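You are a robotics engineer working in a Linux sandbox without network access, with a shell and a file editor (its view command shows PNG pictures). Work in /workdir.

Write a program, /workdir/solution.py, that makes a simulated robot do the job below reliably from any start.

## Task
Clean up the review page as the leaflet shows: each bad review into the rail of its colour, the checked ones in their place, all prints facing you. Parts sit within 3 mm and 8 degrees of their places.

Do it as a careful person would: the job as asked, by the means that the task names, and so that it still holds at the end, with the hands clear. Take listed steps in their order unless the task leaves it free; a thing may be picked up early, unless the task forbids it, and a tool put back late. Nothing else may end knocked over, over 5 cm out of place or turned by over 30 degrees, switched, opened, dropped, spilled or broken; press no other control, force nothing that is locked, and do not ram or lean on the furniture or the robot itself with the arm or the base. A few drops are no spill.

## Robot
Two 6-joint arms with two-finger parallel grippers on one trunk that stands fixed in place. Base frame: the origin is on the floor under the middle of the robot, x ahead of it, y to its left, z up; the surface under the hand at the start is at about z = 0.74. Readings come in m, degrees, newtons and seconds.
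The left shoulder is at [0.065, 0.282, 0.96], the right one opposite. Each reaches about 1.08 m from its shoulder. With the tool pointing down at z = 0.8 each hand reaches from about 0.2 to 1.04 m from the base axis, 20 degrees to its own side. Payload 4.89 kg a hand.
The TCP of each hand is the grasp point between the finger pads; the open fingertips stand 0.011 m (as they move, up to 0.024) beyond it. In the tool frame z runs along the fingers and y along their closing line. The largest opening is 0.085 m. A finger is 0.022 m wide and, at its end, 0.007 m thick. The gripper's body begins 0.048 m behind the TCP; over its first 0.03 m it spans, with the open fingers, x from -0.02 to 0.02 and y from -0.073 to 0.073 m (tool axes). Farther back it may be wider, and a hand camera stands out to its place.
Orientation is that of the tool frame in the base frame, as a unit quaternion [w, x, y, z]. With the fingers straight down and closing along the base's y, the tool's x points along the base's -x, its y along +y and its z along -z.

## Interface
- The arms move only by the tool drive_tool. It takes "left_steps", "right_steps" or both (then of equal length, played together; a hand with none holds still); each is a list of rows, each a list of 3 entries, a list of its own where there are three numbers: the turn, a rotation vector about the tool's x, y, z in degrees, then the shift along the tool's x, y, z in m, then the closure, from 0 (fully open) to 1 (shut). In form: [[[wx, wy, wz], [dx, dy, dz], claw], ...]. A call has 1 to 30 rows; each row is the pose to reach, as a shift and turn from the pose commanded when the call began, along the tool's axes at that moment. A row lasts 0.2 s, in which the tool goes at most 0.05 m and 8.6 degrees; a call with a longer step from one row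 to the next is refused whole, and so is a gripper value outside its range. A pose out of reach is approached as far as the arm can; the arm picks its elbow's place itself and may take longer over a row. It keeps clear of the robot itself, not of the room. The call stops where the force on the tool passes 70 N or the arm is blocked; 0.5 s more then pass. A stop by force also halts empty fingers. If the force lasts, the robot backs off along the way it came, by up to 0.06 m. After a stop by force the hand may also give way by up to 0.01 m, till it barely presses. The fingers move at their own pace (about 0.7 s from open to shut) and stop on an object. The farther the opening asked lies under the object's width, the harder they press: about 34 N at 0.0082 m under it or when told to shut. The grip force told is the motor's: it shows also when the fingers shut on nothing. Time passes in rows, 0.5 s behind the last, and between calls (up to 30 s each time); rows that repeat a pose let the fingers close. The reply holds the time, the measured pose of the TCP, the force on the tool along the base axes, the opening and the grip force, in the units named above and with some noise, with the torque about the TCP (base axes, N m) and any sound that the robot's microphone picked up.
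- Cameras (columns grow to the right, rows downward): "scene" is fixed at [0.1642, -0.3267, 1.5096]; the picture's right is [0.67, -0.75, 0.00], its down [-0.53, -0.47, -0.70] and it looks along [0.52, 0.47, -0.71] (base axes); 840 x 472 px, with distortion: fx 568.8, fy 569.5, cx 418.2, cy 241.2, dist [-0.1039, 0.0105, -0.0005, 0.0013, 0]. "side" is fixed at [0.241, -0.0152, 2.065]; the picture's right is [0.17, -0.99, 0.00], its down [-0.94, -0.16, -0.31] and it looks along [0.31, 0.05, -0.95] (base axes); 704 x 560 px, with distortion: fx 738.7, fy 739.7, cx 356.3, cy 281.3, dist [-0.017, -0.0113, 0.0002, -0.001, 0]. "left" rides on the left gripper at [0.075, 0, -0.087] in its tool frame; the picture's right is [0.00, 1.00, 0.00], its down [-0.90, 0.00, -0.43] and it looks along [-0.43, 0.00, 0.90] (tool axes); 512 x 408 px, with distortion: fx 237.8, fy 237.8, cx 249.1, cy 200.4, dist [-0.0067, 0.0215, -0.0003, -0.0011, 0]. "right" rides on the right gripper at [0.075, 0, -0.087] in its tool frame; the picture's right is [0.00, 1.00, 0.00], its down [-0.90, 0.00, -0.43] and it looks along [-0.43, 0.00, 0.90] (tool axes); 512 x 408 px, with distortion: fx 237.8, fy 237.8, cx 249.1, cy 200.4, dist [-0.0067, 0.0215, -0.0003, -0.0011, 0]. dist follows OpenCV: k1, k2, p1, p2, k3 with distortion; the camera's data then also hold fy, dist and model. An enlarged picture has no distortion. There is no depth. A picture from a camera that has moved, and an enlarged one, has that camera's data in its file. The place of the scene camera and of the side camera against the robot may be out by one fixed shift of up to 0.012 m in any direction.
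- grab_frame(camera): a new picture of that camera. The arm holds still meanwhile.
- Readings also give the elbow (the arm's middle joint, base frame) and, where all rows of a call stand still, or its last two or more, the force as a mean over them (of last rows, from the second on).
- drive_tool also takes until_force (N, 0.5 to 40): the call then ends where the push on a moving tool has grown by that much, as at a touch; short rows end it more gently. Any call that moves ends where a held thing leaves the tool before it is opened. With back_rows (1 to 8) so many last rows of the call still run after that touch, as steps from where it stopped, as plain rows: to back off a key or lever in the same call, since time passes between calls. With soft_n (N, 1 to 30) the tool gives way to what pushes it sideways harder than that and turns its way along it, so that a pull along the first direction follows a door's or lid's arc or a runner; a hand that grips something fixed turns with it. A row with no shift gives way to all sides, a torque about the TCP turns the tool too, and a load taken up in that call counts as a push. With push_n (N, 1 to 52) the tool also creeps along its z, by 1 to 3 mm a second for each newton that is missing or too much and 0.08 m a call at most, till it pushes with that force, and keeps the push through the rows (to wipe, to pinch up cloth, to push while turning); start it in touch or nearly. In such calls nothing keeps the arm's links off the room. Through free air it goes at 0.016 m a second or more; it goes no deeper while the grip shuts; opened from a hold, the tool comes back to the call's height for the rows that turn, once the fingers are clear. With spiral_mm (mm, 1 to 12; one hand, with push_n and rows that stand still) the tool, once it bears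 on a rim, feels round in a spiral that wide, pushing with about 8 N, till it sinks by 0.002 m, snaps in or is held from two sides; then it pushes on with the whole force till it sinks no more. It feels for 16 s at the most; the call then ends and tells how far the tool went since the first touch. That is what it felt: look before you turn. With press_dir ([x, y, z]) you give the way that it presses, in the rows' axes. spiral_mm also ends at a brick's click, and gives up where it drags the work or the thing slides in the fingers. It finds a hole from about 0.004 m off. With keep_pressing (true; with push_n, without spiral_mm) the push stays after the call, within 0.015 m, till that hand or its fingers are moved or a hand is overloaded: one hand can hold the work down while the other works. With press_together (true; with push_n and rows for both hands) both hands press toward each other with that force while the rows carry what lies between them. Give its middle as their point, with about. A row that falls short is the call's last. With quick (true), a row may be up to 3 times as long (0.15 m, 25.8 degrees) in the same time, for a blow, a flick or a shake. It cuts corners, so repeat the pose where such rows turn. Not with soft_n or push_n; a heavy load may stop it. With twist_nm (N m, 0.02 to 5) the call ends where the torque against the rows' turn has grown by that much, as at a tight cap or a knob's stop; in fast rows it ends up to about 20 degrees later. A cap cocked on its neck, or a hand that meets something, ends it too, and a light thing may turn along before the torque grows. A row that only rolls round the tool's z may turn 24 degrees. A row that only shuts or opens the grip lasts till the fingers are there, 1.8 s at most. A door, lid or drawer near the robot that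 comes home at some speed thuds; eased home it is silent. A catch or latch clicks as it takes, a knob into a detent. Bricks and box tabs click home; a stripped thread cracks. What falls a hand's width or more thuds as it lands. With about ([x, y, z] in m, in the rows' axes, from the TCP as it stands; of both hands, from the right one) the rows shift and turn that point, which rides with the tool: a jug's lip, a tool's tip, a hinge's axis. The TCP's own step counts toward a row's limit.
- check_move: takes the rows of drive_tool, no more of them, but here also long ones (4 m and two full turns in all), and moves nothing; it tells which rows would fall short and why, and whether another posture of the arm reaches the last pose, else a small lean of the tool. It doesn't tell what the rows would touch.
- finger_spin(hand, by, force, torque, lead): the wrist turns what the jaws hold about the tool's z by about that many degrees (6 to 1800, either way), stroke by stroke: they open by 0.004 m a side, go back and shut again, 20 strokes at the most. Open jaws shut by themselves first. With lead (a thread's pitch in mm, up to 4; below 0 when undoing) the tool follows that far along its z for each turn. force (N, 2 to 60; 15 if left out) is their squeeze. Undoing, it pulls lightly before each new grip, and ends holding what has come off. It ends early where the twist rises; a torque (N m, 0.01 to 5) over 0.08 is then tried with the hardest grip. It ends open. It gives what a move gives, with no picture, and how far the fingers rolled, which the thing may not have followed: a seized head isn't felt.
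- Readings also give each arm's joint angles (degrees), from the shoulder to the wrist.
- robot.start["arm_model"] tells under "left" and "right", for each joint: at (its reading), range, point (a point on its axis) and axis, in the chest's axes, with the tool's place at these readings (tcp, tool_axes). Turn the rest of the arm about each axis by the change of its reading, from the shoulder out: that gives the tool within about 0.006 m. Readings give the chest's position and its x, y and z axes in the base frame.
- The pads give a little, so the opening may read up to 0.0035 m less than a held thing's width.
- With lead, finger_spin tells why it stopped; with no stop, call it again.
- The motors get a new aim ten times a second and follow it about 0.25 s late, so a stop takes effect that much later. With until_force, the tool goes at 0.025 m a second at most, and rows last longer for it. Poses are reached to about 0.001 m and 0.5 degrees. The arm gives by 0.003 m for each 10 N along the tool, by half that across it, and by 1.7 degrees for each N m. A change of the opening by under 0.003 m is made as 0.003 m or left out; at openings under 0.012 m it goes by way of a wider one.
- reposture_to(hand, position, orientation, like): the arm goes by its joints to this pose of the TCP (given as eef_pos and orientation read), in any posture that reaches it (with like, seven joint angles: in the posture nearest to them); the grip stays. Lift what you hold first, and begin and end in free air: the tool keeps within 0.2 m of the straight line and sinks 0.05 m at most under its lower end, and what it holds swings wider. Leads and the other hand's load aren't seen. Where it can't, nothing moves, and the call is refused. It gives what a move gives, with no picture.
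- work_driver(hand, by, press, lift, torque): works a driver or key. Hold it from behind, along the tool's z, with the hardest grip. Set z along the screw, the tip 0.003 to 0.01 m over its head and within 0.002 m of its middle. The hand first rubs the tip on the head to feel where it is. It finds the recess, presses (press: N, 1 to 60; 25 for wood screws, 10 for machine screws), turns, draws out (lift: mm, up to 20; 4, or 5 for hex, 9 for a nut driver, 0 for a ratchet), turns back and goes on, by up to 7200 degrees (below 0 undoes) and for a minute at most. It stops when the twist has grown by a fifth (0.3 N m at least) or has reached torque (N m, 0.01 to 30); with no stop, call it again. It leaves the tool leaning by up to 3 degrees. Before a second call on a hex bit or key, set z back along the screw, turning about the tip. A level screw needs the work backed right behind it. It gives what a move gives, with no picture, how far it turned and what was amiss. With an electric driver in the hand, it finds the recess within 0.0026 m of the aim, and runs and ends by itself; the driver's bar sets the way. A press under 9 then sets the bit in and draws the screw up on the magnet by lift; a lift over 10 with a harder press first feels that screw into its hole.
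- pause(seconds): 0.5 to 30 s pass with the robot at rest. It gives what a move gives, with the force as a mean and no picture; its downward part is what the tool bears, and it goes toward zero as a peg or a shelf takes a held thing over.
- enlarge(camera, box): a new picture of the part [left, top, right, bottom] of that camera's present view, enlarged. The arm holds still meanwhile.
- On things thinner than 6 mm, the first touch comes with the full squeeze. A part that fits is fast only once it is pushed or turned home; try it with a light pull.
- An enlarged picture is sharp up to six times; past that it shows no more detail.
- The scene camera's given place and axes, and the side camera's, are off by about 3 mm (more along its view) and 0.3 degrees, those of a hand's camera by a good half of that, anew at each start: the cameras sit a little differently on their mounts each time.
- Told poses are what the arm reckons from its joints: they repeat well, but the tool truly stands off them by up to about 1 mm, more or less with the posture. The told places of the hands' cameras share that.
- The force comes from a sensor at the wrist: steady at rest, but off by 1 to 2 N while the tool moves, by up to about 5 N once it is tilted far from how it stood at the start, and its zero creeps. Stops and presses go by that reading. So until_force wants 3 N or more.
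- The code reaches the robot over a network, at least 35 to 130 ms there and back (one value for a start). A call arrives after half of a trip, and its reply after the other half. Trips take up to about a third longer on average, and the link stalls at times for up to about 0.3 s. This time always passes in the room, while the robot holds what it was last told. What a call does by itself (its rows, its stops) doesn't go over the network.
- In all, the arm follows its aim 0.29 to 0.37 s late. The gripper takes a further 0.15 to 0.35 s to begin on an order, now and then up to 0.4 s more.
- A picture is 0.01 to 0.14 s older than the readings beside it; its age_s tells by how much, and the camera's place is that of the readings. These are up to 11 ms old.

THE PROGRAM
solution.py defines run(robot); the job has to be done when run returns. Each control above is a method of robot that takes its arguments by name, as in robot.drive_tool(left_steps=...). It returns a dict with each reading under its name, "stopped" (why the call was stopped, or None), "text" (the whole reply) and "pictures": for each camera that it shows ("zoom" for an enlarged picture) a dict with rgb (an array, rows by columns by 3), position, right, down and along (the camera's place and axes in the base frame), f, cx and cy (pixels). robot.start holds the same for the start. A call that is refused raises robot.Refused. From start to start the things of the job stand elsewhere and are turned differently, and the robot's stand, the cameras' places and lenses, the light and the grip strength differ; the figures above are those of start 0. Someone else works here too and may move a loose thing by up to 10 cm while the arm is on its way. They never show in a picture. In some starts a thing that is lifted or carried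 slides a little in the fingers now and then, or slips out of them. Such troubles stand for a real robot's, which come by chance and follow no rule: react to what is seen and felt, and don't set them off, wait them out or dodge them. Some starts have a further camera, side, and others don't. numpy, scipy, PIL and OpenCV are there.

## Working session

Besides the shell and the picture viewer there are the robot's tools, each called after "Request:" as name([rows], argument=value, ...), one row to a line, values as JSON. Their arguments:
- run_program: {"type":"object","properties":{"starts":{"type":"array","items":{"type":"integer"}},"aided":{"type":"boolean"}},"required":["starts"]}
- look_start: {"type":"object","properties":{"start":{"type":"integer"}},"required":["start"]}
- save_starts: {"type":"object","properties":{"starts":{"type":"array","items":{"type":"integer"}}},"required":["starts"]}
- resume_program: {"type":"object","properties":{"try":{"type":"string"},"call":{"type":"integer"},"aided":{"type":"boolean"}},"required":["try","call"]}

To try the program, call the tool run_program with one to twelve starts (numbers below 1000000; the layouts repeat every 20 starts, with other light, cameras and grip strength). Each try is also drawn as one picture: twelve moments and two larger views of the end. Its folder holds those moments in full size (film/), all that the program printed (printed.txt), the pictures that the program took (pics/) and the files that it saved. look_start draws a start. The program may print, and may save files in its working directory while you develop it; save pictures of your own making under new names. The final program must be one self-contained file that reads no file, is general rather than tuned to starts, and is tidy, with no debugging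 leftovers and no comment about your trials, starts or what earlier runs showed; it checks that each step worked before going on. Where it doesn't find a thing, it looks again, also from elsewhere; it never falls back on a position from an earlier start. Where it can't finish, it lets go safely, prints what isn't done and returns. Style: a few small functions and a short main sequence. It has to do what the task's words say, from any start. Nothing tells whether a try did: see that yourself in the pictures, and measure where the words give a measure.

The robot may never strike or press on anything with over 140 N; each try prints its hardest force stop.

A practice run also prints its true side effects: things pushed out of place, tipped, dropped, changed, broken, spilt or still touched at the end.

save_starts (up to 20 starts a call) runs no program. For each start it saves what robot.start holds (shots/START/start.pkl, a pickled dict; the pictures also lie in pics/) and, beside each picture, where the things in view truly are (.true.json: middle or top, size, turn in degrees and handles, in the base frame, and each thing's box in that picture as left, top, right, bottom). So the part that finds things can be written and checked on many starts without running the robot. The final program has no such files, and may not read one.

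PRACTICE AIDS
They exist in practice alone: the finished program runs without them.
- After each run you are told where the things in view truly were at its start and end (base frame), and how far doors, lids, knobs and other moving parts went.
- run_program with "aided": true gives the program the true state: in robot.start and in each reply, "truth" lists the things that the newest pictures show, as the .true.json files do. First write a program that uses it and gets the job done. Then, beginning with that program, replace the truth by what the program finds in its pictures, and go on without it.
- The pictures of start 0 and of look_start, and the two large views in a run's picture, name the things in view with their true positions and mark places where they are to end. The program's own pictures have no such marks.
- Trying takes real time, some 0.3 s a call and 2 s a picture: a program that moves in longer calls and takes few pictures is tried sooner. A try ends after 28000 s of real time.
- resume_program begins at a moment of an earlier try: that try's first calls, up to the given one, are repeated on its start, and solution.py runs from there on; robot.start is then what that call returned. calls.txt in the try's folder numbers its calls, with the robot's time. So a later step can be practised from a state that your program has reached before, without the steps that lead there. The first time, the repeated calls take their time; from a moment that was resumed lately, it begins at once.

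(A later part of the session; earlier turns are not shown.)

View /workdir/runs/002_start1/pics/000_scene.png

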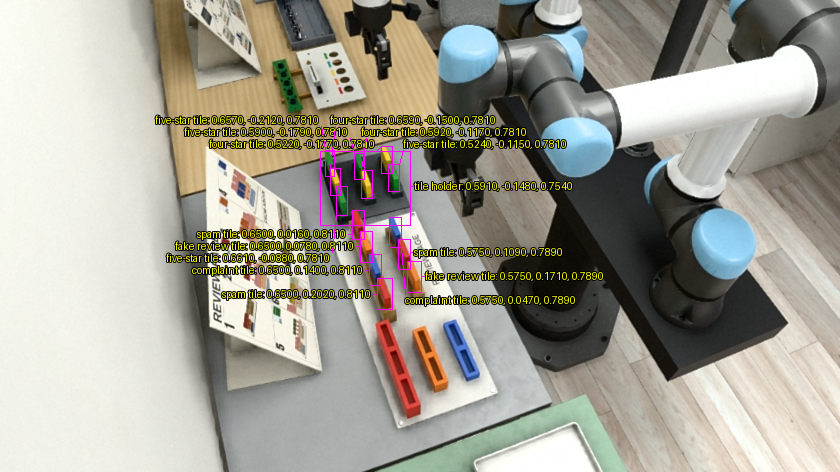

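View /workdir/runs/002_start1/pics/000_side.png

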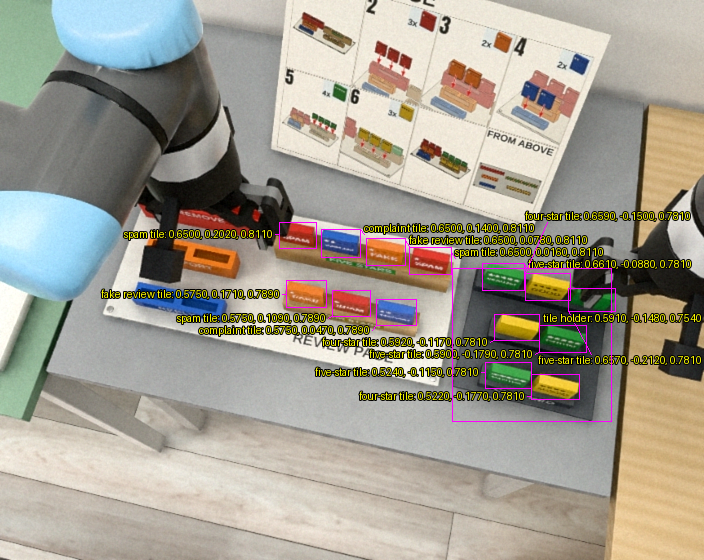

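```bash
cd /workdir; cat > tab.py <<'E'
import json,glob,pickle,sys
for s in range(20):
    th={}
    for f in glob.glob(f'shots/{s}/pics/*.true.json'):
        for t in json.load(open(f))['things']:
            th[(t['name'],tuple(t['centre']))]=t
    st=pickle.load(open(f'shots/{s}/start.pkl','rb'))
    print('START',s,list(st['pictures']),st['left_eef_pos'],st['right_eef_pos'],st['chest position'], 'scene',st['pictures']['scene']['position'],st['pictures']['scene']['rgb'].shape,st['pictures']['left']['rgb'].shape,st['pictures']['left']['f'])
    for k,t in sorted(th.items(),key=lambda kv:(kv[1]['centre'][2],kv[1]['centre'][1])):
        print('   ',t['name'],t['centre'],t['yaw'],t['tilt'],t['size'] if 'tile' not in t['name'] or 'holder' in t['name'] else '',{a:b for a,b in t.items() if a not in('name','centre','yaw','tilt','size','box','foot_top_z')} or '')
E
python3 tab.py
```

```text
START 0 ['scene', 'right', 'left', 'side'] [0.5713, 0.3028, 1.0389] [0.5119, -0.2288, 1.1011] [0.0001, 0.0001, 0.9599] scene [ 0.1642 -0.3267  1.5096] (472, 840, 3) (408, 512, 3) 237.8
    tile holder [0.63, -0.16, 0.754] -93.0 0 [0.194, 0.18, 0.028] 
    five-star tile [0.695, -0.225, 0.781] 87.0 0  
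    five-star tile [0.628, -0.191, 0.781] -93.0 0  
    four-star tile [0.56, -0.188, 0.781] -93.0 0  
    four-star tile [0.698, -0.163, 0.781] -93.0 0  
    four-star tile [0.631, -0.129, 0.781] 87.0 0  
    five-star tile [0.563, -0.126, 0.781] -93.0 0  
    five-star tile [0.7, -0.101, 0.781] -93.0 0  
    complaint tile [0.625, 0.047, 0.789] -90.0 0  
    spam tile [0.625, 0.109, 0.789] -90.0 0  
    fake review tile [0.625, 0.171, 0.789] -90.0 0  
    spam tile [0.7, 0.016, 0.811] -90.0 0  
    fake review tile [0.7, 0.078, 0.811] -90.0 0  
    complaint tile [0.7, 0.14, 0.811] -90.0 0  
    spam tile [0.7, 0.202, 0.811] -90.0 0  
    leaflet [0.904, 0.139, 0.873] -96.0 0 [0.42, 0.193, 0.265] 
START 1 ['scene', 'right', 'left', 'side'] [0.515, 0.221, 1.108] [0.5318, -0.1771, 1.0876] [-0.0001, -0.0001, 0.96] scene [0.8001 0.7948 1.8678] (472, 840, 3) (408, 512, 3) 237.8
    tile holder [0.591, -0.148, 0.754] -92.0 0 [0.194, 0.18, 0.028] 
    five-star tile [0.657, -0.212, 0.781] 88.0 0  
    five-star tile [0.59, -0.179, 0.781] -92.0 0  
    four-star tile [0.522, -0.177, 0.781] -92.0 0  
    four-star tile [0.659, -0.15, 0.781] -92.0 0  
    four-star tile [0.592, -0.117, 0.781] 88.0 0  
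    five-star tile [0.524, -0.115, 0.781] -92.0 0  
    five-star tile [0.661, -0.088, 0.781] -92.0 0  
    complaint tile [0.575, 0.047, 0.789] -90.0 0  
    spam tile [0.575, 0.109, 0.789] -90.0 0  
    fake review tile [0.575, 0.171, 0.789] -90.0 0  
    spam tile [0.65, 0.016, 0.811] -90.0 0  
    fake review tile [0.65, 0.078, 0.811] -90.0 0  
    complaint tile [0.65, 0.14, 0.811] -90.0 0  
    spam tile [0.65, 0.202, 0.811] -90.0 0  
START 2 ['scene', 'right', 'left', 'side'] [0.5983, 0.1596, 1.012] [0.5499, -0.3756, 1.0514] [-0.0, 0.0001, 0.9599] scene [ 0.1613 -0.3727  1.6084] (472, 840, 3) (408, 512, 3) 237.8
    tile holder [0.61, -0.298, 0.754] -89.0 0 [0.194, 0.18, 0.028] 
    five-star tile [0.68, -0.358, 0.781] 91.0 0  
    four-star tile [0.543, -0.331, 0.781] -89.0 0  
    five-star tile [0.611, -0.329, 0.781] -89.0 0  
    four-star tile [0.678, -0.296, 0.781] -89.0 0  
    five-star tile [0.541, -0.269, 0.781] -89.0 0  
    four-star tile [0.609, -0.267, 0.781] 91.0 0  
    five-star tile [0.677, -0.234, 0.781] -89.0 0  
    complaint tile [0.575, -0.103, 0.789] -90.0 0  
    spam tile [0.575, -0.041, 0.789] -90.0 0  
    fake review tile [0.575, 0.021, 0.789] -90.0 0  
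    spam tile [0.65, -0.134, 0.811] -90.0 0  
    fake review tile [0.65, -0.072, 0.811] -90.0 0  
    complaint tile [0.65, -0.01, 0.811] -90.0 0  
    spam tile [0.65, 0.052, 0.811] -90.0 0  
    leaflet [0.877, 0.086, 0.873] -99.0 0 [0.42, 0.193, 0.265] 
START 3 ['scene', 'right', 'left', 'side'] [0.5469, 0.1184, 1.0101] [0.511, -0.3816, 1.0159] [-0.0001, 0.0001, 0.9599] scene [ 0.5654 -0.6048  1.5671] (472, 840, 3) (408, 512, 3) 237.8
    tile holder [0.612, -0.306, 0.754] -88.0 0 [0.194, 0.18, 0.028] 
    five-star tile [0.683, -0.365, 0.781] 92.0 0  
    four-star tile [0.546, -0.339, 0.781] -88.0 0  
    five-star tile [0.613, -0.337, 0.781] -88.0 0  
    four-star tile [0.68, -0.303, 0.781] -88.0 0  
    five-star tile [0.543, -0.277, 0.781] -88.0 0  
    four-star tile [0.611, -0.275, 0.781] 92.0 0  
    five-star tile [0.678, -0.241, 0.781] -88.0 0  
    complaint tile [0.575, -0.103, 0.789] -90.0 0  
    spam tile [0.575, -0.041, 0.789] -90.0 0  
    fake review tile [0.575, 0.021, 0.789] -90.0 0  
    spam tile [0.65, -0.134, 0.811] -90.0 0  
    fake review tile [0.65, -0.072, 0.811] -90.0 0  
    complaint tile [0.65, -0.01, 0.811] -90.0 0  
    spam tile [0.65, 0.052, 0.811] -90.0 0  
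    leaflet [0.854, -0.045, 0.873] -95.0 0 [0.42, 0.193, 0.265] 
START 4 ['scene', 'right', 'left', 'side'] [0.6259, 0.4283, 1.0891] [0.5495, -0.1112, 1.072] [0.0002, 0.0002, 0.9601] scene [0.2682 1.1147 1.5322] (472, 840, 3) (408, 512, 3) 237.8
    tile holder [0.732, -0.103, 0.754] -95.0 0 [0.194, 0.18, 0.028] 
    five-star tile [0.794, -0.171, 0.781] 85.0 0  
    five-star tile [0.729, -0.134, 0.781] -95.0 0  
    four-star tile [0.661, -0.128, 0.781] -95.0 0  
    four-star tile [0.799, -0.109, 0.781] -95.0 0  
    four-star tile [0.734, -0.072, 0.781] 85.0 0  
    five-star tile [0.666, -0.066, 0.781] -95.0 0  
    five-star tile [0.805, -0.047, 0.781] -95.0 0  
    complaint tile [0.675, 0.097, 0.789] -90.0 0  
    spam tile [0.675, 0.159, 0.789] -90.0 0  
    fake review tile [0.675, 0.221, 0.789] -90.0 0  
    dusting brush [0.805, 0.655, 0.797] -90.0 0 [0.032, 0.032, 0.115] 
    spam tile [0.75, 0.066, 0.811] -90.0 0  
    fake review tile [0.75, 0.128, 0.811] -90.0 0  
    complaint tile [0.75, 0.19, 0.811] -90.0 0  
    spam tile [0.75, 0.252, 0.811] -90.0 0  
START 5 ['scene', 'right', 'left', 'side'] [0.5433, 0.1357, 1.0569] [0.5392, -0.2916, 1.0258] [0.0001, -0.0001, 0.9601] scene [0.1788 0.9287 1.5634] (472, 840, 3) (408, 512, 3) 237.8
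    tile holder [0.604, -0.247, 0.754] -96.0 0 [0.194, 0.18, 0.028] 
    five-star tile [0.666, -0.316, 0.781] 84.0 0  
    five-star tile [0.601, -0.278, 0.781] -96.0 0  
    four-star tile [0.533, -0.271, 0.781] -96.0 0  
    four-star tile [0.672, -0.254, 0.781] -96.0 0  
    four-star tile [0.607, -0.217, 0.781] 84.0 0  
    five-star tile [0.54, -0.21, 0.781] -96.0 0  
    five-star tile [0.678, -0.193, 0.781] -96.0 0  
    complaint tile [0.625, -0.053, 0.789] -90.0 0  
    spam tile [0.625, 0.009, 0.789] -90.0 0  
    fake review tile [0.625, 0.071, 0.789] -90.0 0  
    spam tile [0.7, -0.084, 0.811] -90.0 0  
    fake review tile [0.7, -0.022, 0.811] -90.0 0  
    complaint tile [0.7, 0.04, 0.811] -90.0 0  
    spam tile [0.7, 0.102, 0.811] -90.0 0  
    leaflet [0.881, -0.038, 0.873] -90.0 0 [0.42, 0.193, 0.265] 
START 6 ['scene', 'right', 'left', 'side'] [0.5945, 0.3133, 1.0862] [0.6638, -0.3102, 1.0304] [-0.0, -0.0, 0.96] scene [ 0.3268 -0.3971  1.5937] (472, 840, 3) (408, 512, 3) 237.8
    tile holder [0.655, -0.202, 0.754] -92.0 0 [0.194, 0.18, 0.028] 
    five-star tile [0.72, -0.267, 0.781] 88.0 0  
    five-star tile [0.653, -0.233, 0.781] -92.0 0  
    four-star tile [0.585, -0.23, 0.781] -92.0 0  
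    four-star tile [0.723, -0.205, 0.781] -92.0 0  
    four-star tile [0.656, -0.171, 0.781] 88.0 0  
    five-star tile [0.588, -0.168, 0.781] -92.0 0  
    five-star tile [0.725, -0.143, 0.781] -92.0 0  
    complaint tile [0.625, -0.003, 0.789] -90.0 0  
    spam tile [0.625, 0.059, 0.789] -90.0 0  
    fake review tile [0.625, 0.121, 0.789] -90.0 0  
    dusting brush [0.755, 0.555, 0.797] -90.0 0 [0.032, 0.032, 0.115] 
    spam tile [0.7, -0.034, 0.811] -90.0 0  
    fake review tile [0.7, 0.028, 0.811] -90.0 0  
    complaint tile [0.7, 0.09, 0.811] -90.0 0  
    spam tile [0.7, 0.152, 0.811] -90.0 0  
START 7 ['scene', 'right', 'left', 'side'] [0.5371, 0.2619, 1.0564] [0.6285, -0.1976, 1.0422] [0.0, -0.0002, 0.9601] scene [ 0.0446 -1.1538  1.7642] (472, 840, 3) (408, 512, 3) 237.8
    tile holder [0.701, -0.208, 0.754] -92.0 0 [0.194, 0.18, 0.028] 
    five-star tile [0.767, -0.272, 0.781] 88.0 0  
    five-star tile [0.7, -0.239, 0.781] -92.0 0  
    four-star tile [0.632, -0.238, 0.781] -92.0 0  
    four-star tile [0.769, -0.21, 0.781] -92.0 0  
    four-star tile [0.702, -0.177, 0.781] 88.0 0  
    five-star tile [0.634, -0.176, 0.781] -92.0 0  
    five-star tile [0.77, -0.148, 0.781] -92.0 0  
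    complaint tile [0.675, -0.003, 0.789] -90.0 0  
    spam tile [0.675, 0.059, 0.789] -90.0 0  
    fake review tile [0.675, 0.121, 0.789] -90.0 0  
    spam tile [0.75, -0.034, 0.811] -90.0 0  
    fake review tile [0.75, 0.028, 0.811] -90.0 0  
    complaint tile [0.75, 0.09, 0.811] -90.0 0  
    spam tile [0.75, 0.152, 0.811] -90.0 0  
START 8 ['scene', 'right', 'left', 'side'] [0.5274, 0.1896, 1.0727] [0.6214, -0.31, 1.0515] [0.0001, 0.0, 0.96] scene [-0.1479 -1.1004  1.7849] (472, 840, 3) (408, 512, 3) 237.8
    tile holder [0.678, -0.249, 0.754] -91.0 0 [0.194, 0.18, 0.028] 
    five-star tile [0.745, -0.312, 0.781] 89.0 0  
    four-star tile [0.609, -0.28, 0.781] -91.0 0  
    five-star tile [0.677, -0.28, 0.781] -91.0 0  
    four-star tile [0.746, -0.25, 0.781] -91.0 0  
    five-star tile [0.61, -0.218, 0.781] -91.0 0  
    four-star tile [0.678, -0.218, 0.781] 89.0 0  
    five-star tile [0.746, -0.188, 0.781] -91.0 0  
    complaint tile [0.625, -0.053, 0.789] -90.0 0  
    spam tile [0.625, 0.009, 0.789] -90.0 0  
    fake review tile [0.625, 0.071, 0.789] -90.0 0  
    spam tile [0.7, -0.084, 0.811] -90.0 0  
    fake review tile [0.7, -0.022, 0.811] -90.0 0  
    complaint tile [0.7, 0.04, 0.811] -90.0 0  
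    spam tile [0.7, 0.102, 0.811] -90.0 0  
START 9 ['scene', 'right', 'left', 'side'] [0.6086, 0.1436, 1.091] [0.6141, -0.309, 1.1018] [0.0, -0.0001, 0.96] scene [ 0.2137 -0.3515  1.6306] (472, 840, 3) (408, 512, 3) 237.8
    tile holder [0.598, -0.249, 0.754] -88.0 0 [0.194, 0.18, 0.028] 
    five-star tile [0.668, -0.309, 0.781] 92.0 0  
    four-star tile [0.531, -0.282, 0.781] -88.0 0  
    five-star tile [0.599, -0.28, 0.781] -88.0 0  
    four-star tile [0.666, -0.247, 0.781] -88.0 0  
    five-star tile [0.529, -0.22, 0.781] -88.0 0  
    four-star tile [0.597, -0.218, 0.781] 92.0 0  
    five-star tile [0.664, -0.185, 0.781] -88.0 0  
    complaint tile [0.575, -0.053, 0.789] -90.0 0  
    spam tile [0.575, 0.009, 0.789] -90.0 0  
    fake review tile [0.575, 0.071, 0.789] -90.0 0  
    spam tile [0.65, -0.084, 0.811] -90.0 0  
    fake review tile [0.65, -0.022, 0.811] -90.0 0  
    complaint tile [0.65, 0.04, 0.811] -90.0 0  
    spam tile [0.65, 0.102, 0.811] -90.0 0  
    leaflet [0.829, 0.005, 0.873] -92.0 0 [0.42, 0.193, 0.265] 
START 10 ['scene', 'right', 'left', 'side'] [0.5443, 0.3215, 1.0527] [0.5771, -0.1934, 1.0987] [-0.0001, -0.0, 0.9599] scene [ 0.5608 -0.609   1.3706] (472, 840, 3) (408, 512, 3) 237.8
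    tile holder [0.709, -0.159, 0.754] -92.0 0 [0.194, 0.18, 0.028] 
    five-star tile [0.774, -0.223, 0.781] 88.0 0  
    five-star tile [0.708, -0.19, 0.781] -92.0 0  
    four-star tile [0.64, -0.187, 0.781] -92.0 0  
    four-star tile [0.777, -0.161, 0.781] -92.0 0  
    four-star tile [0.71, -0.128, 0.781] 88.0 0  
    five-star tile [0.642, -0.125, 0.781] -92.0 0  
    five-star tile [0.779, -0.099, 0.781] -92.0 0  
    complaint tile [0.675, 0.047, 0.789] -90.0 0  
    spam tile [0.675, 0.109, 0.789] -90.0 0  
    fake review tile [0.675, 0.171, 0.789] -90.0 0  
    spam tile [0.75, 0.016, 0.811] -90.0 0  
    fake review tile [0.75, 0.078, 0.811] -90.0 0  
    complaint tile [0.75, 0.14, 0.811] -90.0 0  
    spam tile [0.75, 0.202, 0.811] -90.0 0  
START 11 ['scene', 'right', 'left', 'side'] [0.5255, 0.1955, 1.0627] [0.5283, -0.272, 1.0048] [0.0001, -0.0, 0.9599] scene [-0.2215  1.5501  2.1241] (472, 840, 3) (408, 512, 3) 237.8
    tile holder [0.585, -0.206, 0.754] -94.0 0 [0.194, 0.18, 0.028] 
    face plate [0.613, -0.635, 0.764] -90.0 0 [0.27, 0.14, 0.02] 
    five-star tile [0.648, -0.273, 0.781] 86.0 0  
    five-star tile [0.583, -0.237, 0.781] -94.0 0  
    four-star tile [0.515, -0.233, 0.781] -94.0 0  
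    four-star tile [0.652, -0.211, 0.781] -94.0 0  
    four-star tile [0.587, -0.175, 0.781] 86.0 0  
    five-star tile [0.519, -0.171, 0.781] -94.0 0  
    five-star tile [0.657, -0.149, 0.781] -94.0 0  
    complaint tile [0.625, -0.003, 0.789] -90.0 0  
    spam tile [0.625, 0.059, 0.789] -90.0 0  
    fake review tile [0.625, 0.121, 0.789] -90.0 0  
    spam tile [0.7, -0.034, 0.811] -90.0 0  
    fake review tile [0.7, 0.028, 0.811] -90.0 0  
    complaint tile [0.7, 0.09, 0.811] -90.0 0  
    spam tile [0.7, 0.152, 0.811] -90.0 0  
START 12 ['scene', 'right', 'left', 'side'] [0.6352, 0.3679, 1.0342] [0.5403, -0.1497, 1.1058] [0.0002, -0.0, 0.96] scene [0.3153 0.7949 1.342 ] (472, 840, 3) (408, 512, 3) 237.8
    five-star tile [0.643, -0.22, 0.781] 88.0 0  
    five-star tile [0.577, -0.187, 0.781] -92.0 0  
    four-star tile [0.509, -0.184, 0.781] -92.0 0  
    four-star tile [0.646, -0.158, 0.781] -92.0 0  
    four-star tile [0.579, -0.125, 0.781] 88.0 0  
    five-star tile [0.511, -0.122, 0.781] -92.0 0  
    five-star tile [0.649, -0.096, 0.781] -92.0 0  
    complaint tile [0.575, 0.047, 0.789] -90.0 0  
    spam tile [0.575, 0.109, 0.789] -90.0 0  
    fake review tile [0.575, 0.171, 0.789] -90.0 0  
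    dusting brush [0.705, 0.605, 0.797] -90.0 0 [0.032, 0.032, 0.115] 
    spam tile [0.65, 0.016, 0.811] -90.0 0  
    fake review tile [0.65, 0.078, 0.811] -90.0 0  
    complaint tile [0.65, 0.14, 0.811] -90.0 0  
    spam tile [0.65, 0.202, 0.811] -90.0 0  
    leaflet [0.849, 0.223, 0.873] -84.0 0 [0.42, 0.193, 0.265] 
START 13 ['scene', 'right', 'left', 'side'] [0.566, 0.207, 1.0986] [0.557, -0.223, 1.0488] [0.0002, 0.0001, 0.9601] scene [ 0.2335 -0.3509  1.6231] (472, 840, 3) (408, 512, 3) 237.8
    tile holder [0.583, -0.206, 0.754] -90.0 0 [0.194, 0.18, 0.028] 
    five-star tile [0.651, -0.269, 0.781] 90.0 0  
    four-star tile [0.515, -0.237, 0.781] -90.0 0  
    five-star tile [0.583, -0.237, 0.781] -90.0 0  
    four-star tile [0.651, -0.207, 0.781] -90.0 0  
    five-star tile [0.515, -0.175, 0.781] -90.0 0  
    four-star tile [0.583, -0.175, 0.781] 90.0 0  
    five-star tile [0.651, -0.145, 0.781] -90.0 0  
    complaint tile [0.525, -0.003, 0.789] -90.0 0  
    spam tile [0.525, 0.059, 0.789] -90.0 0  
    fake review tile [0.525, 0.121, 0.789] -90.0 0  
    spam tile [0.6, -0.034, 0.811] -90.0 0  
    fake review tile [0.6, 0.028, 0.811] -90.0 0  
    complaint tile [0.6, 0.09, 0.811] -90.0 0  
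    spam tile [0.6, 0.152, 0.811] -90.0 0  
    leaflet [0.845, 0.075, 0.873] -86.0 0 [0.42, 0.193, 0.265] 
START 14 ['scene', 'right', 'left', 'side'] [0.5753, 0.2242, 1.0723] [0.5483, -0.3211, 1.0572] [-0.0001, -0.0001, 0.9601] scene [0.1009 0.9453 1.5806] (472, 840, 3) (408, 512, 3) 237.8
    tile holder [0.594, -0.247, 0.754] -92.0 0 [0.194, 0.18, 0.028] 
    five-star tile [0.66, -0.312, 0.781] 88.0 0  
    five-star tile [0.593, -0.278, 0.781] -92.0 0  
    four-star tile [0.525, -0.275, 0.781] -92.0 0  
    four-star tile [0.662, -0.25, 0.781] -92.0 0  
    four-star tile [0.596, -0.216, 0.781] 88.0 0  
    five-star tile [0.528, -0.213, 0.781] -92.0 0  
    five-star tile [0.665, -0.188, 0.781] -92.0 0  
    complaint tile [0.525, -0.053, 0.789] -90.0 0  
    spam tile [0.525, 0.009, 0.789] -90.0 0  
    fake review tile [0.525, 0.071, 0.789] -90.0 0  
    dusting brush [0.655, 0.505, 0.797] -90.0 0 [0.032, 0.032, 0.115] 
    spam tile [0.6, -0.084, 0.811] -90.0 0  
    fake review tile [0.6, -0.022, 0.811] -90.0 0  
    complaint tile [0.6, 0.04, 0.811] -90.0 0  
    spam tile [0.6, 0.102, 0.811] -90.0 0  
START 15 ['scene', 'right', 'left', 'side'] [0.5696, 0.267, 1.0723] [0.5223, -0.2051, 1.0938] [-0.0, -0.0001, 0.9601] scene [ 0.8044 -0.656   1.8853] (472, 840, 3) (408, 512, 3) 237.8
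    tile holder [0.613, -0.211, 0.754] -88.0 0 [0.194, 0.18, 0.028] 
    five-star tile [0.684, -0.27, 0.781] 92.0 0  
    four-star tile [0.547, -0.245, 0.781] -88.0 0  
    five-star tile [0.615, -0.242, 0.781] -88.0 0  
    four-star tile [0.681, -0.208, 0.781] -88.0 0  
    five-star tile [0.544, -0.183, 0.781] -88.0 0  
    four-star tile [0.612, -0.18, 0.781] 92.0 0  
    five-star tile [0.679, -0.147, 0.781] -88.0 0  
    complaint tile [0.625, -0.003, 0.789] -90.0 0  
    spam tile [0.625, 0.059, 0.789] -90.0 0  
    fake review tile [0.625, 0.121, 0.789] -90.0 0  
    dusting brush [0.755, 0.555, 0.797] -90.0 0 [0.032, 0.032, 0.115] 
    spam tile [0.7, -0.034, 0.811] -90.0 0  
    fake review tile [0.7, 0.028, 0.811] -90.0 0  
    complaint tile [0.7, 0.09, 0.811] -90.0 0  
    spam tile [0.7, 0.152, 0.811] -90.0 0  
START 16 ['scene', 'right', 'left', 'side'] [0.5802, 0.3061, 1.0256] [0.6222, -0.1979, 1.042] [-0.0001, -0.0, 0.9599] scene [0.7805 0.4683 1.6218] (472, 840, 3) (408, 512, 3) 237.8
    tile holder [0.574, -0.203, 0.754] -96.0 0 [0.194, 0.18, 0.028] 
    five-star tile [0.635, -0.272, 0.781] 84.0 0  
    five-star tile [0.571, -0.234, 0.781] -96.0 0  
    four-star tile [0.503, -0.226, 0.781] -96.0 0  
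    four-star tile [0.642, -0.211, 0.781] -96.0 0  
    four-star tile [0.578, -0.172, 0.781] 84.0 0  
    five-star tile [0.51, -0.165, 0.781] -96.0 0  
    five-star tile [0.649, -0.149, 0.781] -96.0 0  
    complaint tile [0.525, -0.003, 0.789] -90.0 0  
    spam tile [0.525, 0.059, 0.789] -90.0 0  
    fake review tile [0.525, 0.121, 0.789] -90.0 0  
    dusting brush [0.655, 0.555, 0.797] -90.0 0 [0.032, 0.032, 0.115] 
    spam tile [0.6, -0.034, 0.811] -90.0 0  
    fake review tile [0.6, 0.028, 0.811] -90.0 0  
    complaint tile [0.6, 0.09, 0.811] -90.0 0  
    spam tile [0.6, 0.152, 0.811] -90.0 0  
START 17 ['scene', 'right', 'left', 'side'] [0.6253, 0.3479, 1.0068] [0.5387, -0.1548, 1.0504] [0.0001, 0.0001, 0.96] scene [0.1885 0.7187 1.4908] (472, 840, 3) (408, 512, 3) 237.8
    tile holder [0.585, -0.096, 0.754] -91.0 0 [0.194, 0.18, 0.028] 
    five-star tile [0.652, -0.159, 0.781] 89.0 0  
    five-star tile [0.585, -0.127, 0.781] -91.0 0  
    four-star tile [0.517, -0.126, 0.781] -91.0 0  
    four-star tile [0.653, -0.097, 0.781] -91.0 0  
    four-star tile [0.585, -0.065, 0.781] 89.0 0  
    five-star tile [0.517, -0.064, 0.781] -91.0 0  
    five-star tile [0.654, -0.035, 0.781] -91.0 0  
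    complaint tile [0.525, 0.097, 0.789] -90.0 0  
    spam tile [0.525, 0.159, 0.789] -90.0 0  
    fake review tile [0.525, 0.221, 0.789] -90.0 0  
    spam tile [0.6, 0.066, 0.811] -90.0 0  
    fake review tile [0.6, 0.128, 0.811] -90.0 0  
    complaint tile [0.6, 0.19, 0.811] -90.0 0  
    spam tile [0.6, 0.252, 0.811] -90.0 0  
    leaflet [0.824, 0.223, 0.873] -88.0 0 [0.42, 0.193, 0.265] 
START 18 ['scene', 'right', 'left', 'side'] [0.5741, 0.2679, 1.1003] [0.544, -0.1343, 1.0708] [-0.0003, -0.0, 0.9601] scene [0.2926 0.7347 1.4161] (472, 840, 3) (408, 512, 3) 237.8
    tile holder [0.698, -0.155, 0.754] -86.0 0 [0.194, 0.18, 0.028] 
    five-star tile [0.77, -0.212, 0.781] 94.0 0  
    four-star tile [0.632, -0.19, 0.781] -86.0 0  
    five-star tile [0.7, -0.185, 0.781] -86.0 0  
    four-star tile [0.766, -0.15, 0.781] -86.0 0  
    five-star tile [0.628, -0.128, 0.781] -86.0 0  
    four-star tile [0.696, -0.124, 0.781] 94.0 0  
    five-star tile [0.762, -0.088, 0.781] -86.0 0  
    complaint tile [0.625, 0.047, 0.789] -90.0 0  
    spam tile [0.625, 0.109, 0.789] -90.0 0  
    fake review tile [0.625, 0.171, 0.789] -90.0 0  
    spam tile [0.7, 0.016, 0.811] -90.0 0  
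    fake review tile [0.7, 0.078, 0.811] -90.0 0  
    complaint tile [0.7, 0.14, 0.811] -90.0 0  
    spam tile [0.7, 0.202, 0.811] -90.0 0  
START 19 ['scene', 'right', 'left', 'side'] [0.5718, 0.26, 1.0449] [0.663, -0.2461, 1.0136] [-0.0001, 0.0, 0.96] scene [0.8678 0.6016 1.4854] (472, 840, 3) (408, 512, 3) 237.8
    tile holder [0.592, -0.201, 0.754] -95.0 0 [0.194, 0.18, 0.028] 
    five-star tile [0.654, -0.268, 0.781] 85.0 0  
    five-star tile [0.589, -0.231, 0.781] -95.0 0  
    four-star tile [0.522, -0.226, 0.781] -95.0 0  
    four-star tile [0.66, -0.206, 0.781] -95.0 0  
    four-star tile [0.595, -0.17, 0.781] 85.0 0  
    five-star tile [0.527, -0.164, 0.781] -95.0 0  
    five-star tile [0.665, -0.145, 0.781] -95.0 0  
    complaint tile [0.575, -0.003, 0.789] -90.0 0  
    spam tile [0.575, 0.059, 0.789] -90.0 0  
    fake review tile [0.575, 0.121, 0.789] -90.0 0  
    spam tile [0.65, -0.034, 0.811] -90.0 0  
    fake review tile [0.65, 0.028, 0.811] -90.0 0  
    complaint tile [0.65, 0.09, 0.811] -90.0 0  
    spam tile [0.65, 0.152, 0.811] -90.0 0  
    leaflet [0.883, 0.027, 0.873] -96.0 0 [0.42, 0.193, 0.265] 
```

```bash
cd /workdir; cat > solution.py <<'E'
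import numpy as np
from scipy.spatial.transform import Rotation as Rot
from PIL import Image

def pose(r, h):
    w,x,y,z = r[h+'_orientation']
    return np.array(r[h+'_eef_pos']), Rot.from_quat([x,y,z,w])

def run(robot):
    r = robot.start
    def move(h, p, R, claw=0):
        nonlocal r
        p0,R0 = pose(r,h)
        d = R0.inv().apply(np.array(p)-p0); w=(R0.inv()*R).as_rotvec(degrees=True)
        n=int(max(np.linalg.norm(d)/0.04,np.linalg.norm(w)/7,1))+1
        rows=[[list(w*i/n),list(d*i/n),claw] for i in range(1,n+1)]
        r=robot.drive_tool(**{h+'_steps':rows})
        print(r['text'], list(r['pictures']))
    DOWN=Rot.from_quat([0,1,0,0])
    move('left',[0.5,0.55,1.1],DOWN)
    move('right',[0.45,-0.45,1.1],DOWN)
    robot.grab_frame(camera='side')
    robot.grab_frame(camera='scene')
    for box in ([215,25,345,130],[335,45,470,160],[215,110,345,215],[330,130,470,235],[130,190,290,320],[260,215,420,345],[400,250,540,380]):
        z=robot.enlarge(camera='side',box=box)
        print(z['text'], {k:(v if k!='rgb' else v.shape) for k,v in z['pictures']['zoom'].items()})
    for box in ([300,140,430,280],[360,180,520,330],[460,280,640,460]):
        z=robot.enlarge(camera='scene',box=box)
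E
```

```text
(no output)
```

Request:
run_program(starts=[0], aided=true)

```text
start 0: the program ran to its end; ended at 5 s after 14 calls; force stops 0; side effects: none; picture: runs/003_start0/film.png
truly, at the start (base frame, m): fake review tile middle [0.625, 0.171, 0.789], turned -90.0 degrees; spam tile middle [0.625, 0.109, 0.789], turned -90.0 degrees; complaint tile middle [0.625, 0.047, 0.789], turned -90.0 degrees; spam tile middle [0.7, 0.202, 0.811], turned -90.0 degrees; complaint tile middle [0.7, 0.14, 0.811], turned -90.0 degrees; fake review tile middle [0.7, 0.078, 0.811], turned -90.0 degrees; spam tile middle [0.7, 0.016, 0.811], turned -90.0 degrees; five-star tile middle [0.563, -0.126, 0.781], turned -93.0 degrees; four-star tile middle [0.56, -0.188, 0.781], turned -93.0 degrees; four-star tile middle [0.631, -0.129, 0.781], turned 87.0 degrees; five-star tile middle [0.628, -0.191, 0.781], turned -93.0 degrees; five-star tile middle [0.7, -0.101, 0.781], turned -93.0 degrees; four-star tile middle [0.698, -0.163, 0.781], turned -93.0 degrees; five-star tile middle [0.695, -0.225, 0.781], turned 87.0 degrees; tile holder middle [0.63, -0.16, 0.754], turned -93.0 degrees; leaflet middle [0.904, 0.139, 0.873], turned -96.0 degrees
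truly, at the end (base frame, m): fake review tile middle [0.625, 0.171, 0.789], turned -90.0 degrees; spam tile middle [0.625, 0.109, 0.789], turned -90.0 degrees; complaint tile middle [0.625, 0.047, 0.789], turned -90.0 degrees; spam tile middle [0.7, 0.202, 0.811], turned -90.0 degrees; complaint tile middle [0.7, 0.14, 0.811], turned -90.0 degrees; fake review tile middle [0.7, 0.078, 0.811], turned -90.0 degrees; spam tile middle [0.7, 0.016, 0.811], turned -90.0 degrees; five-star tile middle [0.563, -0.126, 0.781], turned -93.0 degrees; four-star tile middle [0.56, -0.188, 0.781], turned -93.0 degrees; four-star tile middle [0.631, -0.129, 0.781], turned 87.0 degrees; five-star tile middle [0.628, -0.191, 0.781], turned -93.0 degrees; five-star tile middle [0.7, -0.101, 0.781], turned -93.0 degrees; four-star tile middle [0.698, -0.163, 0.781], turned -93.0 degrees; five-star tile middle [0.695, -0.225, 0.781], turned 87.0 degrees; caddy middle [0.57, 0.67, 0.757], turned -90.0 degrees; dusting brush middle [0.755, 0.605, 0.797], turned -90.0 degrees
 [-0.02, -0.06, 0.03]
right_width: 0.0852
right_finger_force: 0.1
right_joint angles: [-24.6, -17.0, 0.0, 110.5, 93.4, 89.8, -24.6]
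right_elbow: [-0.05, -0.362, 1.366]
right joints allow a turn about the tool's z of: [200.0, -150.0]
chest position: [0.0001, 0.0001, 0.9599]
chest axes: [[1.0, -0.0001, 0.0], [0.0001, 1.0, -0.0001], [0.0, 0.0001, 1.0]] []
5.34 times; it has an f, cx and cy of its own {'position': array([ 0.241 , -0.0152,  2.065 ]), 'right': array([ 0.1713, -0.9852,  0.    ]), 'down': array([-0.9364, -0.1628, -0.311 ]), 'along': array([ 0.3064,  0.0533, -0.9504]), 'f': 3946.1, 'cx': 759.9, 'cy': 1370.8, 'age_s': 0.083, 'rgb': (563, 704, 3)}
4.88 times; it has an f, cx and cy of its own {'position': array([ 0.241 , -0.0152,  2.065 ]), 'right': array([ 0.1713, -0.9852,  0.    ]), 'down': array([-0.9364, -0.1628, -0.311 ]), 'along': array([ 0.3064,  0.0533, -0.9504]), 'f': 3605.1, 'cx': 125.3, 'cy': 1154.6, 'age_s': 0.039, 'rgb': (563, 704, 3)}
5.36 times; it has an f, cx and cy of its own {'position': array([ 0.241 , -0.0152,  2.065 ]), 'right': array([ 0.1713, -0.9852,  0.    ]), 'down': array([-0.9364, -0.1628, -0.311 ]), 'along': array([ 0.3064,  0.0533, -0.9504]), 'f': 3958.3, 'cx': 760.9, 'cy': 917.8, 'age_s': 0.053, 'rgb': (563, 704, 3)}
5.02 times; it has an f, cx and cy of its own {'position': array([ 0.241 , -0.0152,  2.065 ]), 'right': array([ 0.1713, -0.9852,  0.    ]), 'down': array([-0.9364, -0.1628, -0.311 ]), 'along': array([ 0.3064,  0.0533, -0.9504]), 'f': 3708.1, 'cx': 132.0, 'cy': 777.5, 'age_s': 0.066, 'rgb': (563, 704, 3)}
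4.33 times; it has an f, cx and cy of its own {'position': array([ 0.241 , -0.0152,  2.065 ]), 'right': array([ 0.1713, -0.9852,  0.    ]), 'down': array([-0.9364, -0.1628, -0.311 ]), 'along': array([ 0.3064,  0.0533, -0.9504]), 'f': 3201.5, 'cx': 986.5, 'cy': 395.6, 'age_s': 0.089, 'rgb': (563, 704, 3)}
4.34 times; it has an f, cx and cy of its own {'position': array([ 0.241 , -0.0152,  2.065 ]), 'right': array([ 0.1713, -0.9852,  0.    ]), 'down': array([-0.9364, -0.1628, -0.311 ]), 'along': array([ 0.3064,  0.0533, -0.9504]), 'f': 3203.5, 'cx': 422.5, 'cy': 287.0, 'age_s': 0.102, 'rgb': (563, 704, 3)}
4.33 times; it has an f, cx and cy of its own {'position': array([ 0.241 , -0.0152,  2.065 ]), 'right': array([ 0.1713, -0.9852,  0.    ]), 'down': array([-0.9364, -0.1628, -0.311 ]), 'along': array([ 0.3064,  0.0533, -0.9504]), 'f': 3199.5, 'cx': -141.5, 'cy': 135.5, 'age_s': 0.049, 'rgb': (563, 704, 3)}
```

```bash
cd /workdir; ls runs/003_start0 runs/003_start0/pics; cat runs/003_start0/calls.txt; head -50 runs/003_start0/printed.txt
```

```text
runs/003_start0:
calls.txt
film
film.png
pics
printed.txt
solution.py

runs/003_start0/pics:
000_left.json
000_left.png
000_right.json
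000_right.png
000_scene.json
000_scene.png
000_side.json
000_side.png
003_side.json
003_side.png
004_scene.json
004_scene.png
005_zoom.json
005_zoom.png
006_zoom.json
006_zoom.png
007_zoom.json
007_zoom.png
008_zoom.json
008_zoom.png
009_zoom.json
009_zoom.png
010_zoom.json
010_zoom.png
011_zoom.json
011_zoom.png
012_zoom.json
012_zoom.png
013_zoom.json
013_zoom.png
014_zoom.json
014_zoom.png
1 2.1 s drive_tool
2 4.0 s drive_tool
3 4.0 s grab_frame
4 4.1 s grab_frame
5 4.2 s enlarge
6 4.3 s enlarge
7 4.3 s enlarge
8 4.4 s enlarge
9 4.5 s enlarge
10 4.6 s enlarge
11 4.7 s enlarge
12 4.8 s enlarge
13 4.8 s enlarge
14 4.9 s enlarge
time_s: 2.1
left_eef_pos: [0.4997, 0.5502, 1.0999]
left_orientation: [0.001, 0.0, 1.0, -0.002]
left_force: [0.5, -0.4, 0.2]
left_moment: [0.07, 0.05, 0.0]
left_width: 0.0852
left_finger_force: 0.0
left_joint angles: [-33.7, -7.0, 0.0, 102.8, 95.8, 89.8, -33.7]
left_elbow: [0.0209, 0.3861, 1.382]
right_eef_pos: [0.5119, -0.2288, 1.1012]
right_orientation: [0.0, 0.0, 1.0, 0.0]
right_force: [-0.2, 0.1, -0.7]
right_moment: [-0.03, 0.0, 0.0]
right_width: 0.0852
right_finger_force: 0.1
right_joint angles: [7.1, -2.4, 0.0, 98.5, 96.0, 90.0, 7.1]
right_elbow: [0.0409, -0.415, 1.3848]
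left joints allow a turn about the tool's z of: [140.0, -200.0]
chest position: [0.0001, 0.0001, 0.9599]
chest axes: [[1.0, 0.0001, 0.0], [-0.0001, 1.0, 0.0], [0.0, 0.0, 1.0]] []
time_s: 4.0
left_eef_pos: [0.5001, 0.5499, 1.0996]
left_orientation: [0.001, 0.0, 1.0, 0.0]
left_force: [0.3, -0.1, 0.2]
left_moment: [0.02, 0.04, 0.0]
left_width: 0.0852
left_finger_force: 0.0
left_joint angles: [-33.5, -6.9, 0.0, 102.8, 95.9, 89.9, -33.5]
left_elbow: [0.0209, 0.3861, 1.382]
right_eef_pos: [0.4494, -0.45, 1.1006]
right_orientation: [0.0, 0.0, 1.0, 0.002]
right_force: [-0.6, 0.2, 0.0]
right_moment: [-0.02, -0.06, 0.03]
right_width: 0.0852
right_finger_force: 0.1
right_joint angles: [-24.6, -17.0, 0.0, 110.5, 93.4, 89.8, -24.6]
right_elbow: [-0.05, -0.362, 1.366]
right joints allow a turn about the tool's z of: [200.0, -150.0]
chest position: [0.0001, 0.0001, 0.9599]
chest axes: [[1.0, -0.0001, 0.0], [0.0001, 1.0, -0.0001], [0.0, 0.0001, 1.0]] []
5.34 times; it has an f, cx and cy of its own {'position': array([ 0.241 , -0.0152,  2.065 ]), 'right': array([ 0.1713, -0.9852,  0.    ]), 'down': array([-0.9364, -0.1628, -0.311 ]), 'along': array([ 0.3064,  0.0533, -0.9504]), 'f': 3946.1, 'cx': 759.9, 'cy': 1370.8, 'age_s': 0.083, 'rgb': (563, 704, 3)}
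4.88 times; it has an f, cx and cy of its own {'position': array([ 0.241 , -0.0152,  2.065 ]), 'right': array([ 0.1713, -0.9852,  0.    ]), 'down': array([-0.9364, -0.1628, -0.311 ]), 'along': array([ 0.3064,  0.0533, -0.9504]), 'f': 3605.1, 'cx': 125.3, 'cy': 1154.6, 'age_s': 0.039, 'rgb': (563, 704, 3)}
5.36 times; it has an f, cx and cy of its own {'position': array([ 0.241 , -0.0152,  2.065 ]), 'right': array([ 0.1713, -0.9852,  0.    ]), 'down': array([-0.9364, -0.1628, -0.311 ]), 'along': array([ 0.3064,  0.0533, -0.9504]), 'f': 3958.3, 'cx': 760.9, 'cy': 917.8, 'age_s': 0.053, 'rgb': (563, 704, 3)}
5.02 times; it has an f, cx and cy of its own {'position': array([ 0.241 , -0.0152,  2.065 ]), 'right': array([ 0.1713, -0.9852,  0.    ]), 'down': array([-0.9364, -0.1628, -0.311 ]), 'along': array([ 0.3064,  0.0533, -0.9504]), 'f': 3708.1, 'cx': 132.0, 'cy': 777.5, 'age_s': 0.066, 'rgb': (563, 704, 3)}
4.33 times; it has an f, cx and cy of its own {'position': array([ 0.241 , -0.0152,  2.065 ]), 'right': array([ 0.1713, -0.9852,  0.    ]), 'down': array([-0.9364, -0.1628, -0.311 ]), 'along': array([ 0.3064,  0.0533, -0.9504]), 'f': 3201.5, 'cx': 986.5, 'cy': 395.6, 'age_s': 0.089, 'rgb': (563, 704, 3)}
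4.34 times; it has an f, cx and cy of its own {'position': array([ 0.241 , -0.0152,  2.065 ]), 'right': array([ 0.1713, -0.9852,  0.    ]), 'down': array([-0.9364, -0.1628, -0.311 ]), 'along': array([ 0.3064,  0.0533, -0.9504]), 'f': 3203.5, 'cx': 422.5, 'cy': 287.0, 'age_s': 0.102, 'rgb': (563, 704, 3)}
4.33 times; it has an f, cx and cy of its own {'position': array([ 0.241 , -0.0152,  2.065 ]), 'right': array([ 0.1713, -0.9852,  0.    ]), 'down': array([-0.9364, -0.1628, -0.311 ]), 'along': array([ 0.3064,  0.0533, -0.9504]), 'f': 3199.5, 'cx': -141.5, 'cy': 135.5, 'age_s': 0.049, 'rgb': (563, 704, 3)}
```

```bash
cd /workdir; cat > mont.py <<'E'
import sys
from PIL import Image
def mont(out, files, cols=2, scale=1.0):
    ims=[Image.open(f).convert('RGB') for f in files]
    ims=[i.resize((int(i.width*scale),int(i.height*scale)),Image.LANCZOS) for i in ims]
    w=max(i.width for i in ims);h=max(i.height for i in ims)
    rows=(len(ims)+cols-1)//cols
    M=Image.new('RGB',(w*cols,h*rows))
    for k,i in enumerate(ims): M.paste(i,((k%cols)*w,(k//cols)*h))
    M.save(out)
if __name__=='__main__':
    mont(sys.argv[1],sys.argv[4:],int(sys.argv[2]),float(sys.argv[3]))
E
P=runs/003_start0/pics; python3 mont.py /tmp/a.png 2 1 $P/005_zoom.png $P/006_zoom.png $P/007_zoom.png $P/008_zoom.png; python3 mont.py /tmp/b.png 3 0.9 $P/009_zoom.png $P/010_zoom.png $P/011_zoom.png $P/012_zoom.png $P/013_zoom.png $P/014_zoom.png
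```

```text
(no output)
```

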